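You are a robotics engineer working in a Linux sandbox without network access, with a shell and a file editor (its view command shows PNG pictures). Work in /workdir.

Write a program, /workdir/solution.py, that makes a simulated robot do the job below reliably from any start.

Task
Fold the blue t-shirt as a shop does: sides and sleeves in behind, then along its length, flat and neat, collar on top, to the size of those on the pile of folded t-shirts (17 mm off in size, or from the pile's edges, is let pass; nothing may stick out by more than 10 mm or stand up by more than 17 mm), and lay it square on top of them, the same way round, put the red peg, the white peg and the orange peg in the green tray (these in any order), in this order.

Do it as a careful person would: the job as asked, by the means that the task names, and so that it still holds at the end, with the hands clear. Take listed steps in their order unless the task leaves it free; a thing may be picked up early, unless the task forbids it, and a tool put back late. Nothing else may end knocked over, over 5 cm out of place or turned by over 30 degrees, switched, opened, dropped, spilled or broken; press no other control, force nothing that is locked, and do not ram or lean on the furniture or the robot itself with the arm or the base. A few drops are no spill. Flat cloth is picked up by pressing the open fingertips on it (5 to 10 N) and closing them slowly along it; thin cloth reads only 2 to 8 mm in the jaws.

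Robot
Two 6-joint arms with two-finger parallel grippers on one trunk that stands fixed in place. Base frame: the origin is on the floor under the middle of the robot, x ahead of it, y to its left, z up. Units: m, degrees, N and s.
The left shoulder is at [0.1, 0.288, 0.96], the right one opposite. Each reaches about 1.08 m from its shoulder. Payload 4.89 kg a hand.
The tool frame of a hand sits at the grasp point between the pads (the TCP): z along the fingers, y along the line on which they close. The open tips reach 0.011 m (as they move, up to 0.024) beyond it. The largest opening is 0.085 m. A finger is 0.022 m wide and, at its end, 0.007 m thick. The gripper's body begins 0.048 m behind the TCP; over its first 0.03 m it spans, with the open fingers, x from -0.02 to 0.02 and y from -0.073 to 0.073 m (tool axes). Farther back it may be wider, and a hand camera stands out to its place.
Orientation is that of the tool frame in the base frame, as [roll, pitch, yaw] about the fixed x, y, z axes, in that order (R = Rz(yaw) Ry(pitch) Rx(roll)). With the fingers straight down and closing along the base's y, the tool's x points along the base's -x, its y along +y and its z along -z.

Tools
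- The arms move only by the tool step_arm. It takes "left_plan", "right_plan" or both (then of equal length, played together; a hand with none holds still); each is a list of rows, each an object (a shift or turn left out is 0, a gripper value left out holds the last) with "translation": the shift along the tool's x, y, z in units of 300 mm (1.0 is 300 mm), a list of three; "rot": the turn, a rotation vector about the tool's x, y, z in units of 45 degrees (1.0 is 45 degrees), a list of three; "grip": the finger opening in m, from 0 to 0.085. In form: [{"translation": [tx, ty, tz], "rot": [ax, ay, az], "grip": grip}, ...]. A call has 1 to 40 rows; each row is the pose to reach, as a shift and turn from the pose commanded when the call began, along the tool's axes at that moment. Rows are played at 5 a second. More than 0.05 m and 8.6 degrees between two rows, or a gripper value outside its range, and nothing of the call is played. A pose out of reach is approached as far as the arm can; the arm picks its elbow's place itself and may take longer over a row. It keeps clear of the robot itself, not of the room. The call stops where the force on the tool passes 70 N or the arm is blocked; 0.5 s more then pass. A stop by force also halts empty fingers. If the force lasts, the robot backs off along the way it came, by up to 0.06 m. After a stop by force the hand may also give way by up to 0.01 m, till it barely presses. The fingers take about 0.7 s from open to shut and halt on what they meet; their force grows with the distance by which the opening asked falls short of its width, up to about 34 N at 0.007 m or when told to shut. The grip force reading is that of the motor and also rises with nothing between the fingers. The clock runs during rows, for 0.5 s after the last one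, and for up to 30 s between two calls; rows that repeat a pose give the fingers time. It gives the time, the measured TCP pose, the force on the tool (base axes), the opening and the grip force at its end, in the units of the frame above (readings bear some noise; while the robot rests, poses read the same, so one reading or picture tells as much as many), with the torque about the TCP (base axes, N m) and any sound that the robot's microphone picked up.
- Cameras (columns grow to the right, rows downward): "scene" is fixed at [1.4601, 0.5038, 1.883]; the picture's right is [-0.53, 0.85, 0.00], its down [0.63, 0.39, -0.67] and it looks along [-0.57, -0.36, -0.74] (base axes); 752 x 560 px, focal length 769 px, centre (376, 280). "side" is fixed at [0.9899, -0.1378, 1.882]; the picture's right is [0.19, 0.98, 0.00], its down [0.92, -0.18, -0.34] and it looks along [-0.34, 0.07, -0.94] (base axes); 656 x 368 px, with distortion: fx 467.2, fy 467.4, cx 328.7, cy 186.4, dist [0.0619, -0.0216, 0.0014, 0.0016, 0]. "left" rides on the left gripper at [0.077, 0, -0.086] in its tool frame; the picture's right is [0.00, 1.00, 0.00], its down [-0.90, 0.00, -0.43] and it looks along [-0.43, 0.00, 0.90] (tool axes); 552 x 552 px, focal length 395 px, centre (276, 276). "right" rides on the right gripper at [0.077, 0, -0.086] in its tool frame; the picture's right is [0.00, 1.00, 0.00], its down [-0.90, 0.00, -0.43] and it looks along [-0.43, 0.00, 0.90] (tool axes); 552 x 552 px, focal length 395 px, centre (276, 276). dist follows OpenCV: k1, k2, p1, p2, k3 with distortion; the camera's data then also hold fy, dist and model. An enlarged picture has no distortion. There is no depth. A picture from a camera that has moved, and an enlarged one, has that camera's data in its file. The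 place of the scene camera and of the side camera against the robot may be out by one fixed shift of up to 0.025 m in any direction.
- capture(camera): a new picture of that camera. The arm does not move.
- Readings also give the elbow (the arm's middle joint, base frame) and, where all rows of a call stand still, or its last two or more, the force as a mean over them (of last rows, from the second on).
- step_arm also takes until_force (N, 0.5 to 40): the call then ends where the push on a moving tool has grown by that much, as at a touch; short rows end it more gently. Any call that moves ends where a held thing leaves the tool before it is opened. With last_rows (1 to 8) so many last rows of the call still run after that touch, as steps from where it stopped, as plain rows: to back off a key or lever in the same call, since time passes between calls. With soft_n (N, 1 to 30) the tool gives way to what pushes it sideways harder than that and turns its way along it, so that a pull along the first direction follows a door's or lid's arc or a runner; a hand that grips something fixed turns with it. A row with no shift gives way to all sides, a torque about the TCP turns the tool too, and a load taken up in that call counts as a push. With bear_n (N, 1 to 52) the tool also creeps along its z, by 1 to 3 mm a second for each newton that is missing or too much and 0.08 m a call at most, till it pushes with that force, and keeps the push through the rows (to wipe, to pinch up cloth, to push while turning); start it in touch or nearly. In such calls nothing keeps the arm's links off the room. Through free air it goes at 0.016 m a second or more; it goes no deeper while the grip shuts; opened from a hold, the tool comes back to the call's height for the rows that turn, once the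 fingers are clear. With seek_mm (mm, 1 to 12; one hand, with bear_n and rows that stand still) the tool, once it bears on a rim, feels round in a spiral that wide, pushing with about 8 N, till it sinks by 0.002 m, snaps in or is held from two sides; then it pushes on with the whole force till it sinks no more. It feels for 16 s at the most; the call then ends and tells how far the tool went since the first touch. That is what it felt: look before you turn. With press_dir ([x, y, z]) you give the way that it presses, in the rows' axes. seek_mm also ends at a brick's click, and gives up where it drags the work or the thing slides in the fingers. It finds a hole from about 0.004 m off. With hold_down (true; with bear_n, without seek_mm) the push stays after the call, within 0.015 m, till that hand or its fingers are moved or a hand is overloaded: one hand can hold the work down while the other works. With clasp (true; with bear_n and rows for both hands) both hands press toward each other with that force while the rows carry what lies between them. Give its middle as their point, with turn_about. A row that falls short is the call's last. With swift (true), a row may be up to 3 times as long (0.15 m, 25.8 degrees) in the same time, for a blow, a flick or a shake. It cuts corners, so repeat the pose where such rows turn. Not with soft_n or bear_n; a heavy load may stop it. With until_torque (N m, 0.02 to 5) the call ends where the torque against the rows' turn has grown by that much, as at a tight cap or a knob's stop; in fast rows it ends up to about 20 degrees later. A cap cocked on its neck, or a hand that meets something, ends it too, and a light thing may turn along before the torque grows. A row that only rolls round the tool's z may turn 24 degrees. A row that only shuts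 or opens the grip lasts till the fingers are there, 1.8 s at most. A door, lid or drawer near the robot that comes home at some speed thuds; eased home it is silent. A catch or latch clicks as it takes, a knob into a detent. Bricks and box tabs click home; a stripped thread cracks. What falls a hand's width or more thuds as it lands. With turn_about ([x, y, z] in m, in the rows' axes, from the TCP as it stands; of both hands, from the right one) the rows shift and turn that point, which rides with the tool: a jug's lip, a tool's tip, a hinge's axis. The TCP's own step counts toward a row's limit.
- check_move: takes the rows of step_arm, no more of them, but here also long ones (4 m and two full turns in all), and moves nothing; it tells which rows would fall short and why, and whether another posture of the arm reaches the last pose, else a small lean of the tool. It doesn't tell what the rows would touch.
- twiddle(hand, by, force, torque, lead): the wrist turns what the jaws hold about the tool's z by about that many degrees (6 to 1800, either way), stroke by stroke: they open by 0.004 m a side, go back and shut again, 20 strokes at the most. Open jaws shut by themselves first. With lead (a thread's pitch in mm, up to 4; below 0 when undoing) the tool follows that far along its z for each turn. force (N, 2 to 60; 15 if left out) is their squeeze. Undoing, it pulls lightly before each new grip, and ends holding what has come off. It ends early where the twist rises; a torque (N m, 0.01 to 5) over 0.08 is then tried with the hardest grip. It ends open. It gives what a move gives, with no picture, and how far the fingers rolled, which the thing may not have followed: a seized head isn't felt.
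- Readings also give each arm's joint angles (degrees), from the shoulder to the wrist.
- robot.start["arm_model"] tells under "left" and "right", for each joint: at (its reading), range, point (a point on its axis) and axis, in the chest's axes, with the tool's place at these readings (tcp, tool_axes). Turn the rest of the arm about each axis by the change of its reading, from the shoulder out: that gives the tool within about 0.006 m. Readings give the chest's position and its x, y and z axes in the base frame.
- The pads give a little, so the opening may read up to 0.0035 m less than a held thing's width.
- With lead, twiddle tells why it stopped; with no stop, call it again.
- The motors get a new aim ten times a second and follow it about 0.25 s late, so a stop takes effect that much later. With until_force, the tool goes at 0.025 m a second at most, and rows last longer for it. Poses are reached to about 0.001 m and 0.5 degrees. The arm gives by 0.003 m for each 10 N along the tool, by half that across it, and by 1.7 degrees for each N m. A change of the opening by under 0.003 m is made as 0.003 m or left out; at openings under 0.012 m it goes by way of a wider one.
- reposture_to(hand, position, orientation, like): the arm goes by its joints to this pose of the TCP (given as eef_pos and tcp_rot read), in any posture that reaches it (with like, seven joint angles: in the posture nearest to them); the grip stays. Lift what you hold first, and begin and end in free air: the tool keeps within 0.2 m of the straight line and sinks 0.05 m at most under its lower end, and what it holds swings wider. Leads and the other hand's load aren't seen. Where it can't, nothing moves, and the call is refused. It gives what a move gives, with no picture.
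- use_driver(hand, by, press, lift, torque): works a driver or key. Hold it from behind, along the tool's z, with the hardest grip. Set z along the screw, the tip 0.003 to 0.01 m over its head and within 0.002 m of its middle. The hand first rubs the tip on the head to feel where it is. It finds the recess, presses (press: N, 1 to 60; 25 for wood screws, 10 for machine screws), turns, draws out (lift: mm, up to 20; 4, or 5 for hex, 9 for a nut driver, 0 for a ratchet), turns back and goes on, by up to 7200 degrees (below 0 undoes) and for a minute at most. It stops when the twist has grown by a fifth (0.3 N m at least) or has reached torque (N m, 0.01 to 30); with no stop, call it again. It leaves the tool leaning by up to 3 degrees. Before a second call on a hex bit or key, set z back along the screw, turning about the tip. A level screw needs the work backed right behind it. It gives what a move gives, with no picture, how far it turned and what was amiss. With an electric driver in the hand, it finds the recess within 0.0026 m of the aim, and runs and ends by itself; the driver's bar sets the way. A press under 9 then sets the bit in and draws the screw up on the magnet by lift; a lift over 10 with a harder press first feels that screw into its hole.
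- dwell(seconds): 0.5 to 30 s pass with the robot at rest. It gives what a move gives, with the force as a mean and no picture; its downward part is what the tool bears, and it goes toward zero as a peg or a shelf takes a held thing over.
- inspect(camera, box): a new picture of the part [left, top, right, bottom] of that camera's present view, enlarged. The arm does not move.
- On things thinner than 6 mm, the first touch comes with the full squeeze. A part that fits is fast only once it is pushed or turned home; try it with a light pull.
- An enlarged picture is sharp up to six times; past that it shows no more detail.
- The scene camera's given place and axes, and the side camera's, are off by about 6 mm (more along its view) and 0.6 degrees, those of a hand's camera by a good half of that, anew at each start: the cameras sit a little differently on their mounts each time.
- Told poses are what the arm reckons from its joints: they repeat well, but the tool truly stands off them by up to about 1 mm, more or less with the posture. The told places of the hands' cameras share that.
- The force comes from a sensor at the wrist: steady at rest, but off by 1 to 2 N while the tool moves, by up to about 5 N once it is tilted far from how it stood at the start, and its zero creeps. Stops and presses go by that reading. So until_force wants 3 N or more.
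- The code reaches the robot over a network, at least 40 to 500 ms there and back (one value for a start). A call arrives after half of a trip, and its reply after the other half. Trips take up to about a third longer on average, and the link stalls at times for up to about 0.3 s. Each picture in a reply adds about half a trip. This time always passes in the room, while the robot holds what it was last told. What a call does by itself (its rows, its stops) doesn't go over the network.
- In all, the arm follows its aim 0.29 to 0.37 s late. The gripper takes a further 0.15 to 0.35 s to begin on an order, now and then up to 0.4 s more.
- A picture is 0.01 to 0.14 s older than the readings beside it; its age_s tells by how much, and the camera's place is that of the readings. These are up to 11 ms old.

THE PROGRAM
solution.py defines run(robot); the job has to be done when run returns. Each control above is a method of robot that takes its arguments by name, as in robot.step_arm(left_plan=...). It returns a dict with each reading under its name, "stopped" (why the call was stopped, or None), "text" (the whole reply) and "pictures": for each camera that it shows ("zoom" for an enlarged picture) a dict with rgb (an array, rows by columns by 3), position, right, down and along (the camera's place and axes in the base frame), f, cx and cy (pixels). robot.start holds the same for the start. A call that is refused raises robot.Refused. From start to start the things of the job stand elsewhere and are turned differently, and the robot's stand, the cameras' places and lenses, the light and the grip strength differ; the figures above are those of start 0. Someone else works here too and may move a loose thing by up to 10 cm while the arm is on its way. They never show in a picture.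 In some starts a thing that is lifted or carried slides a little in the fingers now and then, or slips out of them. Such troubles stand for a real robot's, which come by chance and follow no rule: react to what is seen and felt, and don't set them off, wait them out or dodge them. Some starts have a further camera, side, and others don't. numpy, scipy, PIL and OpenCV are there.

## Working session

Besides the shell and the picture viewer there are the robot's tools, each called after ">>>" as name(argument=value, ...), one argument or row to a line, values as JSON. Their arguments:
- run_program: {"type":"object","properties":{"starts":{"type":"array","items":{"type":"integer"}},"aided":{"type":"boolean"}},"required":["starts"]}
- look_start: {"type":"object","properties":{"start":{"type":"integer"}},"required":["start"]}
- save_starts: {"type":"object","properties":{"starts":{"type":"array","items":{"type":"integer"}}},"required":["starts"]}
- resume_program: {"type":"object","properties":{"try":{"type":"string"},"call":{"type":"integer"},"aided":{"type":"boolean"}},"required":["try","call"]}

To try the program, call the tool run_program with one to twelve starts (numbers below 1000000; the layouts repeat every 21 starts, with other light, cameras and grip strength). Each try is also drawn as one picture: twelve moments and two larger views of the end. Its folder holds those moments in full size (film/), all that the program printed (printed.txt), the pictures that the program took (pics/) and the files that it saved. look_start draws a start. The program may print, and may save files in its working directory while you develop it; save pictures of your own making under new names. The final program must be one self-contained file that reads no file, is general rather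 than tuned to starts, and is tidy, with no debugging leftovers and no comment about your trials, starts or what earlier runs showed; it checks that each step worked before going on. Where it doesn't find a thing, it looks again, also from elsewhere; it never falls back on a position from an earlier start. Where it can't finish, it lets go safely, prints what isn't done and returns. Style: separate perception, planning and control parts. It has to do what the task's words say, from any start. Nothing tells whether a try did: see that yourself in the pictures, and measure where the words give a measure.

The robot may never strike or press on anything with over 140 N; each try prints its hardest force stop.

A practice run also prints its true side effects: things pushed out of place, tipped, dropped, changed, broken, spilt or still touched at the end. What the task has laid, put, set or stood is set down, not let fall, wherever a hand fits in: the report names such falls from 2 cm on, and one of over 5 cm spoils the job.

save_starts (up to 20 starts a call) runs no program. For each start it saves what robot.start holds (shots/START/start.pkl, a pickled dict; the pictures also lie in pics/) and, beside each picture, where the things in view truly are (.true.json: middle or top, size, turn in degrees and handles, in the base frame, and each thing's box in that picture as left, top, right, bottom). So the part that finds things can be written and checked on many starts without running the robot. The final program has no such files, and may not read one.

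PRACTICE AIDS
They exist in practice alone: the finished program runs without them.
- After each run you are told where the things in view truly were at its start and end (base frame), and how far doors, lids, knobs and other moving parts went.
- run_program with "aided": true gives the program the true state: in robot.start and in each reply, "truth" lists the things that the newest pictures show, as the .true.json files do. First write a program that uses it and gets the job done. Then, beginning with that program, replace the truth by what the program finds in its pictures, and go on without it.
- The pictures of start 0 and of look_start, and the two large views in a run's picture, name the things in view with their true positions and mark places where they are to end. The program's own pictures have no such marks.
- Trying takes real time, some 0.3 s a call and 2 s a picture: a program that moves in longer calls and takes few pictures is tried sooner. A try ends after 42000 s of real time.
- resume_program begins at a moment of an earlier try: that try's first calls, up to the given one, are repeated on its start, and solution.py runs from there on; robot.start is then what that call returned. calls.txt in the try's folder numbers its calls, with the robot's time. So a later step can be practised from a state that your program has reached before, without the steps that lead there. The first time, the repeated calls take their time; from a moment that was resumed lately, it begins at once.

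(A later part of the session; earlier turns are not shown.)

```bash
cd /workdir && cat src/a_geo.py src/b_see.py
```

```text
"""Folds a t-shirt onto a pile of folded ones and puts three pegs into a tray."""
import itertools

import cv2
import numpy as np
from scipy import ndimage, optimize
from scipy.spatial.transform import Rotation


class Trouble(Exception):
    """A step did not work."""


# ---------------------------------------------------------------------------
# Geometry and arm model
#
# A pose is [x, y, z, yaw, lean_x, lean_y], placed at the ends of the pads.  At
# yaw 0 and no lean the fingers point down and close along y, with the camera
# towards the robot.  The lean is the level direction in which the fingers are
# swung, times the angle.
# ---------------------------------------------------------------------------

HANDS = ("left", "right")
OTHER = {"left": "right", "right": "left"}
SIDE = {"left": 1, "right": -1}
SHOULDER = {hand: np.array([0.06, 0.42 * SIDE[hand], 0.96]) for hand in HANDS}
PAD_END = 0.02
WRIST_OFFSET, WRIST_LINK, TOOL_LENGTH, ARM_LENGTH = 0.134, 0.1, 0.242 + PAD_END, 0.812
CAMERA_PLACE = np.array([0.077, 0.0, -0.086 - PAD_END])
SIGHT_PITCH = 12
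DOWN = np.diag([-1.0, 1.0, -1.0])


def wrap(angle, period=360):
    return (angle + period / 2) % period - period / 2


def unit(angle):
    return np.array([np.cos(np.radians(angle)), np.sin(np.radians(angle))])


def heading(vector):
    return np.degrees(np.arctan2(vector[1], vector[0]))


def norm(vector):
    return float(np.linalg.norm(vector))


def turned(vector):
    """The rotation matrix of a rotation vector in degrees."""
    return cv2.Rodrigues(np.radians(np.asarray(vector, float)))[0]


def angle_between(first, second):
    return np.degrees(np.arccos(np.clip((np.sum(first * second) - 1) / 2, -1, 1)))


def pose(xy, z, yaw, lean=(0, 0)):
    return np.array([xy[0], xy[1], z, yaw, lean[0], lean[1]], float)


def shifted(q, xy=(0, 0), z=0.0):
    return q + pose(xy, z, 0)


def at_height(q, z):
    return pose(q, z, q[3], q[4:])


def axes(q):
    return turned([q[5], -q[4], 0]) @ turned([0, 0, q[3]]) @ DOWN


def tcp(q):
    return q[:3] - PAD_END * axes(q)[:, 2]


def pose_from_axes(place, matrix, yaw_near):
    fingers = matrix[:, 2]
    lean = np.degrees(np.arccos(np.clip(-fingers[2], -1, 1))) * unit(heading(fingers))
    upright = turned([-lean[1], lean[0], 0]) @ matrix @ DOWN
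    return pose(place, place[2], yaw_near + wrap(heading(upright[:, 0]) - yaw_near), lean)


def outward(hand, point):
    return heading(np.asarray(point[:2]) - SHOULDER[hand][:2])


def reachable(hand, q, margin=0.0):
    matrix = axes(q)
    wrist = q[:3] - TOOL_LENGTH * matrix[:, 2] - SHOULDER[hand]
    offset = -SIDE[hand] * WRIST_OFFSET
    pan = np.arctan2(wrist[1], wrist[0]) - np.arcsin(np.clip(offset / norm(wrist[:2]), -1, 1))
    normal = np.array([-np.sin(pan), np.cos(pan), 0])
    link = np.cross(matrix[:, 2], normal)
    bend = norm(link)
    link /= bend
    roll = np.degrees(np.arctan2(matrix[:, 1] @ link, -matrix[:, 0] @ link))
    stretch = norm(wrist - WRIST_LINK * link - offset * normal)
    return 0.25 < stretch < ARM_LENGTH - margin and abs(roll) < 172 and bend > 0.34


def within_reach(hand, q):
    """The pose, leant outward as far as the arm needs to get there, or else drawn in."""
    away = unit(outward(hand, q))
    needed = 70 * away - q[4:]

    def eased(share):
        return q + pose(-0.2 * max(share - 1, 0) * away, 0, 0, min(share, 1) * needed)

    if reachable(hand, q):
        return q
    low, high = 0.0, next((share for share in np.arange(0.1, 2, 0.1) if reachable(hand, eased(share))), 0.0)
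    for _ in range(5):
        middle = (low + high) / 2
        low, high = (low, middle) if reachable(hand, eased(middle)) else (middle, high)
    return eased(high)


def tip_length(opening):
    """How far the fingertips reach beyond the TCP."""
    return np.interp(opening, [0, 0.012, 0.025, 0.04, 0.055, 0.07, 0.085],
                     [0.0237, 0.0242, 0.0237, 0.0223, 0.0198, 0.0159, 0.0108])


def tips_at(xy, z, yaw, lean=(0, 0), opening=0.0):
    """The pose with the middle of the fingertips over xy and their lowest edge at z."""
    q = pose(xy, z, yaw, lean)
    matrix = axes(q)
    q[:3] -= (tip_length(opening) - PAD_END) * matrix[:, 2]
    q[2] += 0.011 * abs(matrix[2, 0]) + (opening / 2 + 0.007) * abs(matrix[2, 1])
    return q


def look_pose(hand, target, distance, yaw):
    """The pose from which the camera sees the target clear of the fingers, as steeply as the arm allows."""
    away = unit(outward(hand, target))
    for angle in range(0, 60, 2):
        swing = turned(angle * np.array([away[1], -away[0], 0]))
        matrix = swing @ axes(pose((0, 0), 0, yaw, -SIGHT_PITCH * unit(yaw)))
        place = np.asarray(target) + distance * swing[:, 2] - matrix @ CAMERA_PLACE
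        q = pose_from_axes(place, matrix, yaw)
        if reachable(hand, q, 0.01):
            break
    return q


# ---------------------------------------------------------------------------
# Perception: pictures and outlines
# ---------------------------------------------------------------------------

WOOD_TINT = np.array([0.22, -0.65])


class View:
    """A hand camera's picture with its place in the base frame."""

    def __init__(self, picture, gains=1.0):
        self.rgb = np.clip(picture["rgb"] * gains, 0, 255).astype(np.uint8)
        self.place = np.array(picture["position"])
        self.axes = np.array([picture["right"], picture["down"], picture["along"]])
        self.focal = picture["f"]
        self.centre = np.array([picture["cx"], picture["cy"]])

    def project(self, points):
        local = (np.asarray(points) - self.place) @ self.axes.T
        return self.centre + self.focal * local[..., :2] / np.maximum(local[..., 2:], 1e-6)

    def pixels(self):
        return np.dstack(np.indices(self.rgb.shape[:2])[::-1])

    def rays(self, pixels):
        flat = (np.asarray(pixels, float) - self.centre) / self.focal
        return np.concatenate([flat, np.ones_like(flat[..., :1])], -1) @ self.axes

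    def on_plane(self, pixels, z):
        rays = self.rays(pixels)
        return (self.place + rays * (z - self.place[2]) / rays[..., 2:])[..., :2]

    def clear(self):
        """The pixels that the open fingers leave free."""
        across, down = np.moveaxis((self.pixels() - self.centre) / self.focal, -1, 0)
        return ~((np.abs(across) > 0.3) & (down > 0.12)) & (down < 0.66)


class Plan:
    """Views redrawn from above on a level plane; rows run along x, columns along y."""

    def __init__(self, views, centre, z, half=0.36, step=0.002):
        self.z, self.step = z, step
        self.corner = np.asarray(centre[:2]) - half
        shape = tuple((2 * np.ones(2) * half / step).astype(int))
        self.xy = self.corner + step * np.moveaxis(np.indices(shape), 0, -1)
        self.rgb, nearest = np.zeros(shape + (3,), np.uint8), np.full(shape, np.inf)
        for view in views:
            pixels = view.project(np.dstack([self.xy, np.full(shape, z)])).clip(-9, 9999).astype(np.float32)
            seen = cv2.remap(view.clear().astype(np.uint8), pixels, None, cv2.INTER_NEAREST) > 0
            distance = np.where(seen, np.linalg.norm(self.xy - view.place[:2], axis=-1), np.inf)
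            better = distance < nearest
            self.rgb[better] = cv2.remap(view.rgb, pixels, None, cv2.INTER_LINEAR,
                                         borderMode=cv2.BORDER_REPLICATE)[better]
            nearest[better] = distance[better]
        self.seen = np.isfinite(nearest)

    def sample(self, layer, points):
        cells = (np.asarray(points) - self.corner) / self.step
        return ndimage.map_coordinates(layer.astype(np.float32), np.moveaxis(cells, -1, 0), order=1, mode="nearest")

    def distance(self, mask):
        """Signed distance from the mask's outline, positive outside."""
        outside, inside = ndimage.distance_transform_edt(~mask), ndimage.distance_transform_edt(mask)
        return self.step * np.where(mask, 0.5 - inside, outside - 0.5)

    def area(self, mask):
        return mask.sum() * self.step ** 2

    def tidied(self, mask, operation, radius):
        width = 2 * max(1, round(radius / self.step)) + 1
        disc = cv2.getStructuringElement(cv2.MORPH_ELLIPSE, (width, width))
        return cv2.morphologyEx(mask.astype(np.uint8), operation, disc) > 0


def channels(rgb):
    return np.moveaxis(cv2.GaussianBlur(rgb, (0, 0), 0.7).astype(np.float32), -1, 0)


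def tints(rgb):
    """Redness and blueness against green, measured from those of wood, and the brightness; all logarithms."""
    red, green, blue = np.log(channels(rgb) + 2)
    return red - green - WOOD_TINT[0], blue - green - WOOD_TINT[1], green


def white_balance(pictures):
    """The gains that give the table top its usual tint in the pictures of one camera."""
    samples = np.vstack([np.dstack(tints(picture["rgb"])[:2])[::4, ::4].reshape(-1, 2) for picture in pictures])
    cast = np.zeros(2)
    for width in (0.2, 0.15, 0.12, 0.1, 0.08, 0.08, 0.08):
        weights = np.exp(-np.sum(((samples - cast) / width) ** 2, axis=1)) + 1e-12
        cast = weights @ samples / weights.sum()
    return np.exp([-cast[0], 0, -cast[1]])


def largest(mask):
    labels, count = ndimage.label(mask)
    if count == 0:
        return mask
    return labels == 1 + np.argmax(np.bincount(labels.ravel())[1:])


def is_blue(rgb):
    red, green, blue = channels(rgb)
    return (blue > 1.25 * red + 4) & (blue > 1.03 * green + 2)


def colour_mask(plan, colour):
    """Orange is told from wood by its hue, which a sheen does not change."""
    redness, blueness, light = tints(plan.rgb)
    wood = plan.seen & (np.hypot(redness, blueness) < 0.15)
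    light = light - np.median(light[wood] if wood.any() else light)
    red, green, blue = channels(plan.rgb)
    hue, strong = (green - blue) / np.maximum(red - blue, 1), red - blue > 0.4 * red + 4
    clipped = red > 0.96 * red.max()
    return plan.seen & {
        "wood": (np.abs(redness) < 0.15) & (redness + blueness < 0.14) & (blueness > -0.4) & (light > -1.2),
        "red": (redness > 0.55) & (blueness > -0.3),
        "orange": strong & (hue > 0.23) & (hue < np.where(clipped, 0.6, 0.48)) & (light > -1),
        "green": (redness < -0.3) & (blueness < 0.5),
        "white": (blueness > 0.3) & (np.abs(redness + 0.18) < 0.2) & (light > -0.1)}[colour]


class Frame:
    """Axes on the table: an origin, the heading of `down`, and the side to which `across` points."""

    def __init__(self, origin, angle, side=1):
        self.origin, self.angle, self.side = np.asarray(origin[:2], float), angle, side
        self.down, self.across = unit(angle), side * unit(angle + 90)

    def place(self, points):
        return self.origin + np.asarray(points) @ np.array([self.across, self.down])

    def local(self, points):
        return (np.asarray(points) - self.origin) @ np.array([self.across, self.down]).T


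class Box(Frame):
    """A rectangle lying level: its middle, the heading of its length, and [width, length]."""

    def __init__(self, centre, angle, size):
        super().__init__(centre, angle)
        self.size = np.asarray(size, float)

    @classmethod
    def around(cls, points):
        centre, size, angle = cv2.minAreaRect(np.float32(points) * 1000)
        angle += 90 * (size[1] > size[0])
        return cls(np.array(centre) / 1000, wrap(angle, 180), np.sort(size) / 1000)

    def moved(self, centre, angle=None):
        return Box(centre, self.angle if angle is None else angle, self.size)

    def corners(self):
        return self.place(np.array([[1, -1], [1, 1], [-1, 1], [-1, -1]]) * self.size / 2)

    def gap(self, points):
        """How far points lie outside; negative inside."""
        beyond = np.abs(self.local(points)) - self.size / 2
        return np.linalg.norm(np.maximum(beyond, 0), axis=-1) + np.minimum(beyond.max(-1), 0)

    def low(self):
        return self.corners().min(0)

    def high(self):
        return self.corners().max(0)


def outline(corners, side=1, spacing=0.006):
    """Points along a line of corners, with their outward normals; side -1 mirrors them."""
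    points, normals = [], []
    for start, end in zip(np.array(corners[:-1]), np.array(corners[1:])):
        count = max(1, round(norm(end - start) / spacing))
        along = (end - start) / norm(end - start)
        points += [start + (end - start) * (k + 0.5) / count for k in range(count)]
        normals += [(along[1], -along[0])] * count
    return np.hstack([points, normals]) * [side, 1, side, 1]


def mirrored(half):
    return np.vstack([outline(half), outline(half, -1)])


def match_outline(plan, layer, model, sides, angles, margin):
    """The frame in which the layer is most raised just inside the model outline, and by how much."""
    nearest_seen = ndimage.distance_transform_edt(~plan.seen, return_distances=False, return_indices=True)
    coarse = cv2.GaussianBlur(layer.astype(np.float32)[tuple(nearest_seen)], (0, 0), margin / 2 / plan.step)[::2, ::2]
    step, middle = 2 * plan.step, model[:, :2].mean(0)
    radius = int((np.linalg.norm(model[:, :2] - middle, axis=1).max() + margin) / step) + 2
    best = (None, -np.inf)
    for side in sides:
        for angle in angles:
            frame = Frame((0, 0), angle, side)
            kernel = np.zeros((2 * radius + 1,) * 2, np.float32)
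            for sign in (1, -1):
                cells = frame.place(model[:, :2] - middle - sign * margin * model[:, 2:]) / step
                np.add.at(kernel, tuple(np.round(cells).astype(int).T + radius), sign / len(model))
            score = cv2.filter2D(coarse, -1, kernel, borderType=cv2.BORDER_REPLICATE)
            cell = np.array(np.unravel_index(np.argmax(score), score.shape))
            if score.max() > best[1]:
                best = (Frame(plan.corner + step * cell - frame.place(middle), angle, side), score.max())
    return best


def fit_outline(plan, mask, model, sides=(1,), angles=range(0, 360, 4)):
    """The frame in which the model outline best follows the mask's, and the share of it that does."""
    frame, distance = match_outline(plan, mask, model, sides, angles, 0.008)[0], plan.distance(mask)

    def adjusted(change):
        return Frame(frame.origin + change[:2], frame.angle + 300 * change[2], frame.side)

    def misses(change):
        return plan.sample(distance, adjusted(change - 1).place(model[:, :2]))

    change = optimize.least_squares(misses, np.ones(3), loss="cauchy", f_scale=0.004, x_scale=0.01, diff_step=5e-4).x
    return adjusted(change - 1), float(np.mean(np.abs(misses(change)) < 0.008))


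# ---------------------------------------------------------------------------
# Perception: the table and the rigid things on it
# ---------------------------------------------------------------------------

PEG_SIZE, PEG_HEIGHT = (0.019, 0.096), 0.016
TRAY_SIZE, TRAY_HEIGHT = (0.11, 0.15), 0.035
PILE_SIZE, PILE_HEIGHT = (0.189, 0.229), 0.042
BASKET_SIZE, BASKET_HEIGHT = (0.24, 0.29), 0.07


def find_table(plan):
    """The table top, whose edges run along x and y."""
    wood = colour_mask(plan, "wood") - 0.35 * plan.seen - 0.05
    spans = [slice(None), slice(None)]
    for axis in (1, 0, 1, 0):
        sums = np.r_[0, np.cumsum(np.moveaxis(wood, axis, 0)[:, spans[1 - axis]].sum(1))]
        end = np.argmax(sums - np.minimum.accumulate(sums))
        spans[axis] = slice(np.argmin(sums[:end + 1]), end)
    low, high = (plan.corner + plan.step * (np.array([getattr(span, end) for span in spans]) - 0.5)
                 for end in ("start", "stop"))
    return Box((low + high) / 2, 90, high - low)


def find_patch(plan, mask):
    """The middle of the mask's largest patch, or None if it is no more than a speck."""
    mask = largest(plan.tidied(plan.tidied(mask, cv2.MORPH_OPEN, 0.004), cv2.MORPH_CLOSE, 0.02))
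    return plan.xy[mask].mean(0) if plan.area(mask) > 0.006 else None


def find_box(plan, mask, size, slack):
    """The patch of the mask that is nearest to a rectangle of that size, and how far off it is in slacks."""
    labels, _ = ndimage.label(ndimage.binary_fill_holes(mask))
    best = (None, 1.0)
    for label in 1 + np.flatnonzero(np.bincount(labels.ravel())[1:] * plan.step ** 2 > 0.3 * np.prod(size)):
        box = Box.around(plan.xy[labels == label])
        miss = norm((box.size - size) / slack)
        if miss < best[1]:
            best = (box, miss)
    return best


def find_tray(plan, allowed):
    return find_box(plan, plan.tidied(colour_mask(plan, "green") & allowed, cv2.MORPH_CLOSE, 0.005), TRAY_SIZE, 0.04)


def find_peg(plan, allowed, colour):
    mask = plan.tidied(colour_mask(plan, colour) & allowed, cv2.MORPH_CLOSE, 0.004)
    return find_box(plan, plan.tidied(mask, cv2.MORPH_OPEN, 0.002), PEG_SIZE, np.array([0.016, 0.03]))


def folded_half(width, length):
    """Half the outline of a folded t-shirt, from its neck."""
    return [(0, 0.013), (0.052, 0), (width / 2, 0.016), (width / 2, length), (0, length)]


def find_pile(plan, allowed, topped=False, angles=range(0, 360, 4)):
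    """The pile, with or without the blue t-shirt on it; the box's `down` points away from the collar."""
    mask = (colour_mask(plan, "red") | topped & is_blue(plan.rgb)) & allowed
    mask = ndimage.binary_fill_holes(largest(plan.tidied(mask, cv2.MORPH_CLOSE, 0.004)))
    if plan.area(mask) < 0.4 * np.prod(PILE_SIZE):
        return None, 1.0
    frame, share = fit_outline(plan, mask, mirrored(folded_half(0.178, 0.216)), (1,), angles)
    box = Box(frame.place([0, 0.103]), frame.angle % 360, PILE_SIZE)
    return (box if share > 0.6 else None), 1 - share


def find_basket(plan, allowed):
    """The basket, which is redder and rougher than the table."""
    redness, _, light = tints(plan.rgb)
    blur = 0.003 / plan.step
    roughness = ndimage.gaussian_filter(np.abs(light - ndimage.gaussian_filter(light, blur)), blur)
    wicker = (np.clip(redness, 0, 0.15) + np.clip(3 * roughness, 0, 0.15)) * allowed
    width, length = BASKET_SIZE
    half = [(0, 0), (width / 2 - 0.015, 0), (width / 2, 0.015), (width / 2, length - 0.015),
            (width / 2 - 0.015, length), (0, length)]
    frame, contrast = match_outline(plan, wicker, mirrored(half), (1,), range(-90, 90, 2), 0.006)
    return (Box(frame.place([0, length / 2]), frame.angle, BASKET_SIZE) if contrast > 0.07 else None), 1 - contrast


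# ---------------------------------------------------------------------------
# Perception: the t-shirt
# ---------------------------------------------------------------------------

class Cut:
    """The outline of one half of the t-shirt as (across, down) from the middle of its top."""
    NECK = np.array([0.0, 0.015])
    COLLAR = np.array([0.055, 0.0])
    SHOULDER = np.array([0.132, 0.045])
    CUFF_TOP = np.array([0.245, 0.115])
    CUFF_LOW = np.array([0.19, 0.195])
    ARMPIT = np.array([0.155, 0.178])
    HEM = np.array([0.155, 0.42])
    HEM_MIDDLE = np.array([0.0, 0.42])
    HALF = [NECK, COLLAR, SHOULDER, CUFF_TOP, CUFF_LOW, ARMPIT, HEM, HEM_MIDDLE]


DIAGONAL = np.vstack([outline(Cut.HALF[:6] + [(Cut.ARMPIT + Cut.HEM) / 2]), outline(Cut.HALF[:3], -1)])
SPREAD = np.vstack([outline(Cut.HALF), outline(Cut.HALF[:2] + [(0.09, 0.02)], -1),
                    outline([(0.09, Cut.HEM[1]), Cut.HEM_MIDDLE], -1)])


class Cloth:
    """The t-shirt as it lies in a plan."""

    def __init__(self, plan, allowed):
        self.plan, self.frame, self.share = plan, None, 0.0
        self.blue = plan.tidied(is_blue(plan.rgb) & plan.seen & allowed, cv2.MORPH_OPEN, 0.002)
        self.mask = ndimage.binary_fill_holes(largest(self.blue))
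        self.points = plan.xy[self.mask]
        self.whole = not (ndimage.binary_dilation(self.mask, iterations=3) & ~ndimage.binary_erosion(plan.seen)).any()

    def fit(self, model, sides=(1, -1), angles=range(0, 360, 4)):
        self.frame, self.share = fit_outline(self.plan, self.mask, model, sides, angles)
        log('   fit', self.frame.origin, round(self.frame.angle, 1), self.frame.side, round(self.share, 2))  #dev
        return self.share

    def tip(self, direction):
        """The end of the cloth that reaches farthest that way, and the heading from it into the cloth."""
        reach = self.points @ direction
        distance = np.linalg.norm(self.points - self.points[np.argmax(reach)], axis=1)
        end = self.points[(reach > reach.max() - 0.004) & (distance < 0.015)].mean(0)
        near = self.points[np.linalg.norm(self.points - end, axis=1) < 0.035]
        return end, heading(near.mean(0) - end)

    def edge(self, through, direction, width=0.012):
        """Where a line leaves the cloth; all in the fitted frame."""
        direction = np.asarray(direction) / norm(direction)
        local = self.frame.local(self.points) - through
        band = local[np.abs(local @ [direction[1], -direction[0]]) < width] @ direction
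        if len(band) < 20:
            raise Trouble("the t-shirt does not lie as expected")
        return through + direction * (np.sort(band)[-int(width / self.plan.step)] + self.plan.step / 2)

    def side(self, sign, downs):
        """How far across the cloth's edge lies on that side, at each distance down."""
        return np.array([self.edge([0, down], [sign, 0])[0] for down in downs])

    def length(self):
        return self.edge([0, 0.1], [0, 1], 0.05)[1]

    def hem_corner(self):
        hem = self.edge([0.11, 0.3], [0, 1])[1]
        return np.array([self.side(1, [hem - 0.025])[0], hem])

    def collar_side(self):
        return -1 if self.frame.down[1] > 0 else 1

    def is_open(self):
        """Whether the fitted side lies away from the robot, with its hem corner in place."""
        corner = self.frame.place(Cut.HEM - 0.012)
        return self.frame.across[0] > 0.8 and self.plan.sample(self.mask, [corner])[0] > 0.5 and norm(
            self.hem_corner() - Cut.HEM) < 0.03

    def shows_print(self):
        inner = self.plan.tidied(self.mask, cv2.MORPH_ERODE, 0.01)
        light = self.plan.rgb.max(-1)
        printed = inner & ~self.blue & (light > 0.7 * np.median(light[self.mask]))
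        return self.plan.area(self.plan.tidied(printed, cv2.MORPH_OPEN, 0.002)) > 0.0005


def angles_near(angle, spread=30):
    return np.arange(angle - spread, angle + spread + 1, 3)


def hanging_mask(view):
    """The t-shirt in a view from the side, where it may be too dark to look blue."""
    red, green, blue = channels(view.rgb)
    dark = (green < 0.45 * np.percentile(green, 75)) & (blue > 1.08 * red) & (blue > green)
    mask = (is_blue(view.rgb) | dark) & view.clear()
    return ndimage.binary_fill_holes(largest(ndimage.binary_opening(mask, iterations=2)))


def lowest_point(views):
    """The lowest tip of the hanging t-shirt and the level way from it into the cloth above; None if it is not seen.

    The lowest plane through both cameras that touches the cloth does so at the same point in both pictures.
    """
    masks = [hanging_mask(view) for view in views]
    if min(mask.sum() for mask in masks) < 500:
        return None
    base = views[1].place - views[0].place
    ahead = np.cross(base, [0, 0, 1])
    up = np.cross(ahead, base)
    sights = []
    for view, mask in zip(views, masks):
        rays = view.rays(view.pixels()[mask])
        sights.append(rays[np.argsort(rays @ up / np.abs(rays @ ahead))[:12]].mean(0))
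    depths = np.linalg.lstsq(np.stack([sights[0], -sights[1]], 1), base, rcond=None)[0]
    first, second = (view.place + depth * sight for view, depth, sight in zip(views, depths, sights))
    if norm(first - second) > 0.012 or not 0.12 < depths.min() <= depths.max() < 0.55:
        return None
    tip, span = (first + second) / 2, np.arange(-0.04, 0.041, 0.002)
    offsets = np.stack(np.meshgrid(span, span, [0.02]), -1).reshape(-1, 3)
    offsets = offsets[np.linalg.norm(offsets, axis=1) < 0.045]
    for view, mask in zip(views, masks):
        offsets = offsets[ndimage.map_coordinates(mask, view.project(tip + offsets).T[::-1], order=0)]
    return tip, offsets[:, :2].sum(0) / max(len(offsets), 1)
```

```bash
cd /workdir && cat src/c_plan.py src/d_arm.py
```

```text
# ---------------------------------------------------------------------------
# Planning
# ---------------------------------------------------------------------------

OPEN = 0.085
BEND_RADIUS = 0.15
SPLAY = 24


def rest_pose(hand):
    return pose([0.48, 0.55 * SIDE[hand]], 1.05, 20 * SIDE[hand])


def level_pose(hand, xy, z, yaw, opening, least=0, spare=0):
    """Both fingertips on one level, leaning along the yaw as little as the reach allows; None if out of reach.

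    The lean is less where it brings the camera down, unless there is room to spare under it.
    """
    sign = np.sign(least) or np.sign(unit(yaw) @ unit(outward(hand, xy)))
    for tilt in range(abs(least), (27 if sign > 0 else 37) + spare, 2):
        q = tips_at(xy, z, yaw, sign * tilt * unit(yaw), opening)
        if reachable(hand, q, 0.004) and reachable(hand, shifted(q, z=0.03), 0.001):
            return q
    return None


def pinch_pose(hand, xy, z, closing, yaw_near, opening, least=0, spare=0):
    """The pose that closes along a heading, or as nearly so as the reach allows."""
    for off in sorted(range(-90, 90, 5), key=abs):
        q = level_pose(hand, xy, z, yaw_near + wrap(closing + off - 90 - yaw_near, 180), opening, least, spare)
        if q is not None:
            if off: log('   pinch off', hand, off, xy, least)  #dev
            return q
    raise Trouble("a part of the t-shirt lies out of reach")


def hang_pose(hand, point, lean=None):
    """A hand that points away from its shoulder, the flatter the higher it is."""
    away = outward(hand, point)
    return pose(point, point[2], away, (lean or np.interp(point[2], [0.9, 1.35], [30, 70])) * unit(away))


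def side_look_pose(hand, target, turn):
    """A view of a hanging tip from a little above."""
    away = outward(hand, target) - SIDE[hand] * turn
    q = pose((0, 0), 0, away, 56 * unit(away))
    q[:3] = target - np.r_[0.3 * unit(away), -0.075] - axes(q) @ CAMERA_PLACE
    return q


def catch_pose(hand, tip, inward):
    """Nearly level fingers round a hanging tip, pointing along the cloth if it spreads to one side."""
    away = outward(hand, tip)
    turn = SIDE[hand] * wrap(away - heading(inward)) if norm(inward) > 0.012 else 0
    away -= SIDE[hand] * np.clip(turn, -15, 50)
    q = pose(tip[:2] + inward * min(1, 0.008 / (norm(inward) + 1e-6)), tip[2] + 0.018, away, 70 * unit(away))
    q[:3] += 0.016 * axes(q)[:, 2]
    return q


def pair(x, y, z, half, lean, edgewise):
    """Both hands side by side, holding a sheet that hangs across the robot; edgewise, their pads lie in it."""
    poses = {}
    for hand in HANDS:
        across = y + SIDE[hand] * half
        farthest = SHOULDER[hand][0] + np.sqrt(1.06 ** 2 - (across - SHOULDER[hand][1]) ** 2)
        point = np.array([min(x, farthest), across, z])
        poses[hand] = pose(point, z, 90 * SIDE[hand], (lean, 0)) if edgewise else hang_pose(hand, point, lean)
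    return poses


def arc(start, end, z, yaw, lean):
    """Poses that turn a flap over from the start pose to a point, ending at that height, yaw and lean."""
    way = end - start[:2]
    return [pose(start[:2] + way * (1 - unit(180 * share)[0]) / 2,
                 start[2] + (z - start[2]) * share + 0.45 * norm(way) * unit(180 * share)[1],
                 start[3] + (yaw - start[3]) * share, start[4:] + (lean - start[4:]) * share ** 1.5)
            for share in (0.11, 0.28, 0.5, 0.72, 0.86, 1)]


def in_line(ways, far):
    """The ways of two hands, one behind the other, with the near one leaning clear of the far one's camera."""
    outer = [within_reach(far, q) for q in ways[far]]
    inner = [np.r_[q[:4], max(q[4], other[4] + SPLAY), q[5]] for q, other in zip(ways[OTHER[far]], outer)]
    return {far: outer, OTHER[far]: inner}


def swing(top, bottom, holder, goal, angle):
    """Ways that tilt the line between an upper and a lower hand by an angle while its middle goes to the goal."""
    half, ways = norm(top - bottom) / 2 - 0.02, {hand: [] for hand in HANDS}
    for share in (0.25, 0.5, 0.75, 1):
        middle = (top + bottom) / 2 * (1 - share) + share * np.array(goal)
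        up, sideways = half * unit(share * angle)
        ways[holder].append(hang_pose(holder, middle + [0, SIDE[holder] * sideways, up]))
        ways[OTHER[holder]].append(hang_pose(OTHER[holder], middle - [0, SIDE[holder] * sideways, up]))
    return ways


def through(*stations):
    return {hand: [station[hand] for station in stations] for hand in stations[0]}


def by_side(points):
    return dict(zip(HANDS, sorted(points, key=lambda point: -point[1])))


def grasp_poses(hand, boxes, z, opening):
    """Poses that hold a rod across its middle at each box, all with the same lean; None if out of reach."""
    yaws = [outward(hand, box.origin) + wrap(box.angle - outward(hand, box.origin), 180) for box in boxes]
    for lean in (0, 12, 24):
        poses = [tips_at(box.origin, z, yaw, lean * unit(yaw), opening) for box, yaw in zip(boxes, yaws)]
        if all(reachable(hand, q, 0.004) and reachable(hand, shifted(q, z=0.07), 0.004) for q in poses):
            return poses
    return None


def blended(boxes, spacing=0.04):
    """Boxes at short steps along a route of boxes."""
    route = [boxes[0]]
    for goal in boxes[1:]:
        start = route[-1]
        way, turn = goal.origin - start.origin, wrap(goal.angle - start.angle)
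        count = int(max(norm(way) / spacing, abs(turn) / 10)) + 1
        route += [start.moved(start.origin + way * k / count, start.angle + turn * k / count)
                  for k in range(1, count + 1)]
    return route


def drag_poses(hand, boxes, z):
    """Poses of open fingertips that ride on the middle of a box along its route; None if out of reach."""
    route = blended(boxes)
    start = outward(hand, route[0].origin) - (route[-1].angle + route[0].angle) / 2
    for offset in (0, 20, -20, 40, -40, 60, -60):
        poses = [level_pose(hand, box.origin, z, start + offset + box.angle, OPEN) for box in route]
        if all(q is not None for q in poses):
            return poses
    return None


def rim_poses(hand, boxes, z):
    """Poses that hold a box by its left wall along its route, all with the same lean; None if out of reach."""
    for lean in range(10, 50, 3):
        poses = [tips_at(box.place([box.size[0] / 2 - 0.005, -0.06]), z, box.angle, lean * unit(box.angle))
                 for box in blended(boxes)]
        if all(reachable(hand, q, 0.004) and reachable(hand, shifted(q, z=0.05)) for q in poses):
            return poses
    return None


def clearance(box, obstacles):
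    return min(min(other.gap(box.corners()).min(), box.gap(other.corners()).min()) for other in obstacles)


def pushed(box, direction, first, turn, last):
    """The box after a straight, a bend and another straight, pushed `direction` from its own heading."""
    start, end = box.angle + direction, box.angle + direction + turn
    bend = np.sign(turn) * BEND_RADIUS * (unit(start + 90) - unit(end + 90))
    return box.moved(box.origin + first * unit(start) + bend + last * unit(end), box.angle + turn)


def push_poses(hand, route, direction, z):
    """Poses of open fingertips on the trailing face of a box, from a little behind it; None if out of reach."""
    reach = route[0].size[int(direction % 180 == 0)] / 2 + 0.011
    flip = 180 * round((outward(hand, route[0].origin) - direction - (route[0].angle + route[-1].angle) / 2) / 180)
    poses = []
    for box, lead in zip([route[0]] + route, [0.02] + [0] * len(route)):
        ahead = box.angle + direction
        poses.append(level_pose(hand, box.origin - (reach + lead) * unit(ahead), z, ahead + flip, OPEN,
                                -10 if flip % 360 else 10))
        if poses[-1] is None:
            return None
    return poses


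def feasible_push(box, push, obstacles, top, z):
    """A hand, its poses and the outcome of a push; None if something is in the way or no hand reaches."""
    direction, first, turn, _ = push
    bend = [pushed(box, direction, first, part, 0) for part in np.linspace(0, turn, 1 + int(abs(turn)) // 10)]
    route, margin = blended([box, *bend, pushed(box, *push)]), min(0.018, clearance(box, obstacles) - 0.002)
    if all(clearance(step, obstacles) > margin and top.gap(step.origin) < -0.09 for step in route):
        for hand in ("right", "left"):
            poses = push_poses(hand, route, direction, z)
            if poses and all(clearance(Box(q, q[3], (0.1, 0.022)), obstacles) > 0.008 for q in poses):
                return hand, poses, route[-1]
    return None


def plan_push(box, home, *room):
    """The first of the one or two pushes that bring a box nearest to its home."""
    def run_in(start, direction, first, turn):
        bent = pushed(start, direction, first, turn, 0)
        return max((home.origin - bent.origin) @ unit(bent.angle + direction), 0)

    def miss(end):
        return norm(end.origin - home.origin) + 0.004 * max(abs(wrap(end.angle - home.angle)) - 12, 0)

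    options = []
    for direction, first, turn in itertools.product((0, 90, 180, 270), np.arange(0, 0.3, 0.015), range(-100, 101, 10)):
        for last in np.unique(np.maximum(run_in(box, direction, first, turn) - np.array([0, 0.06, 1]), 0)):
            push = (direction, first, turn, last)
            end, effort = pushed(box, *push), 0.03 * (first + last) + 0.0001 * abs(turn)
            if norm(end.origin - box.origin) > 0.01 and miss(end) < 0.25:
                options.append((miss(end) + effort, [push]))
                rest = wrap(home.angle - end.angle)
                rest -= np.clip(rest, -10, 10)
                for way in {direction, 180}:
                    second = (way, 0, rest, run_in(end, way, 0, rest))
                    options.append((miss(pushed(end, *second)) + effort + 0.012 + 0.1 * second[3], [push, second]))
    for _, pushes in sorted(options):
        if len(pushes) == 1 or feasible_push(pushed(box, *pushes[0]), pushes[1], *room):
            found = feasible_push(box, pushes[0], *room)
            if found:
                return found
    raise Trouble("no way was found to push the pile")


def parking_spot(peg, lane, zone, obstacles, tray, top):
    """A place for a peg at the table's near edge, outside the zone and rather not beyond the tray."""
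    spots = [Box([lane, y], 0, PEG_SIZE) for y in np.arange(top.low()[1] + 0.04, top.high()[1] - 0.035, 0.005)]

    def cost(spot):
        y = spot.origin[1]
        crowding = max(0.03 - clearance(spot, obstacles), 0) + 0.2 * max(min(y - zone[0], zone[1] - y) + 0.04, 0)
        return 500 * crowding + (y < tray.origin[1]) + abs(y - peg.origin[1]) + 0.3 * abs(y - tray.origin[1])

    return min(spots, key=cost)


# ---------------------------------------------------------------------------
# Control
# ---------------------------------------------------------------------------

CREEP, SLOW, STEADY, QUICK = (0.005, 2), (0.02, 5), (0.045, 8), (0.09, 20)
ARM_GIVE = 0.0003


class Arms:
    """Both arms with their cameras, moved through waypoints; a pace is the most metres and degrees in a row."""

    def __init__(self, robot):
        self.robot, self.reply = robot, robot.start
        self.q = {hand: self.measured(hand, outward(hand, robot.start[hand + "_eef_pos"])) for hand in HANDS}
        self.gains = dict.fromkeys(HANDS, 1.0)
        self.asked = dict.fromkeys(HANDS, OPEN)

    def measured(self, hand, yaw_near):
        matrix = Rotation.from_euler("xyz", self.reply[hand + "_tcp_rot"], degrees=True).as_matrix()
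        return pose_from_axes(self.reply[hand + "_eef_pos"] + PAD_END * matrix[:, 2], matrix, yaw_near)

    def opening(self, hand):
        return self.reply[hand + "_gripper_width"]

    def holds(self, hand):
        """Whether the hand was told to close and has something between its fingers."""
        return self.asked[hand] < 0.02 and self.opening(hand) > self.asked[hand] + 0.0011

    def force(self, hand):
        return np.array(self.reply[hand + "_wrist_force"])

    def picture(self, hand):
        return self.robot.capture(camera=hand)["pictures"][hand]

    def look(self, hand):
        return View(self.picture(hand), self.gains[hand])

    def play(self, tracks, grip=None, **options):
        """Plays one pose a row for each hand; tells whether the rows ran to their end."""
        self.asked.update(grip or {})
        for first in range(0, len(next(iter(tracks.values()))), 40):
            rows = {hand: track[first:first + 40] for hand, track in tracks.items()}
            plans = {hand + "_plan": self.plan(hand, rows[hand], (grip or {}).get(hand)) for hand in rows}
            try:
                self.reply = self.robot.step_arm(**plans, **options)
            except self.robot.Refused as refusal:
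                raise Trouble(f"a move was refused: {refusal}") from refusal
            reached = {hand: self.measured(hand, (rows[hand][-1][3] + self.q[hand][3]) / 2) for hand in rows}
            complete = not self.reply["stopped"] and all(
                norm(q[:3] - rows[hand][-1][:3]) < 0.02 and angle_between(axes(q), axes(rows[hand][-1])) < 6
                for hand, q in reached.items())
            for hand, q in reached.items():
                drifted = norm(q[:3] - rows[hand][-1][:3]) > 0.004 and norm(self.force(hand)) < 7
                self.q[hand] = q if drifted or not complete or "bear_n" in options else np.array(rows[hand][-1])
            if not complete:
                if not self.reply["stopped"]: log('   SHORT', self.reply["text"][:400])  #dev
                return False
        return True

    def plan(self, hand, track, opening):
        start, matrix = tcp(self.q[hand]), axes(self.q[hand])
        return [{"translation": (matrix.T @ (tcp(q) - start) / 0.3).tolist(),
                 "rot": (Rotation.from_matrix(matrix.T @ axes(q)).as_rotvec(degrees=True) / 45).tolist(),
                 **({} if opening is None else {"grip": float(opening)})} for q in track]

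    def move(self, ways, pace=QUICK, grip=None, gentle=False, rest=0, **options):
        """Moves each named hand through its waypoints, all in step; tells whether they got there."""
        tracks, cost = {}, 1e-4
        for hand, way in ways.items():
            corners = np.vstack([self.q[hand], way])
            where = np.linspace(0, len(corners) - 1, 10 * len(corners) - 9)
            dense = np.stack([np.interp(where, np.arange(len(corners)), column) for column in corners.T], 1)
            track = np.array([dense[0]] + [within_reach(hand, q) for q in dense[1:]])
            matrices = [axes(q) for q in track]
            turns = [angle_between(*pair) for pair in zip(matrices[:-1], matrices[1:])]
            steps = np.linalg.norm(np.diff([tcp(q) for q in track], axis=0), axis=1)
            tracks[hand], cost = track, np.maximum(cost, np.maximum(steps / pace[0], np.array(turns) / pace[1]))
        progress = np.r_[0, np.cumsum(cost)]
        count = int(np.ceil(progress[-1] * (1.7 if gentle else 1)))
        share = np.arange(1, count + 1) / count
        if gentle:
            share -= 0.7 * np.sin(2 * np.pi * share) / (2 * np.pi)
        share = np.r_[share, np.ones(rest)] * progress[-1]
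        if pace[0] > STEADY[0]:
            options["swift"] = True
        return self.play({hand: np.stack([np.interp(share, progress, column) for column in track.T], 1)
                          for hand, track in tracks.items()}, grip, **options)

    def travel(self, goals, clear, grip=None):
        """Goes to the goals by way of the height `clear` or above; hands close together part sideways."""
        def raised(poses):
            close = len(poses) == 2 and norm(poses["left"][:3] - poses["right"][:3]) < 0.22
            return {hand: shifted(q, [0, 0.12 * SIDE[hand] * close], max(clear - q[2], 0)) for hand, q in poses.items()}

        if not self.move(through(raised({hand: self.q[hand] for hand in goals}), raised(goals), goals), QUICK, grip):
            raise Trouble(f"an arm was stopped on its way: {self.reply['stopped']}")

    def grip(self, openings):
        for _ in range(2):
            if self.play({hand: [self.q[hand]] for hand in openings}, openings):
                break

    def lower(self, goals, force=10):
        """Goes slowly to the goals; tells whether nothing was in the way."""
        return self.move(goals, SLOW, until_force=force)

    def lift(self, hands, height, grip=None):
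        """Raises the hands and takes their poses anew, since pressing leaves them off their aim."""
        self.move({hand: shifted(self.q[hand], z=height) for hand in hands}, STEADY, grip, rest=1)
        self.q.update({hand: self.measured(hand, self.q[hand][3]) for hand in hands})

    def feel_height(self, hand, depth):
        """Lowers the hand till it touches; gives the height of its pose at the first touch."""
        free = self.force(hand)[2]
        if self.move({hand: shifted(self.q[hand], z=-depth)}, (0.003, 2), until_force=4):
            raise Trouble("no surface was felt")
        return self.measured(hand, 0)[2] + 0.3 * ARM_GIVE * (self.force(hand)[2] - free)
```

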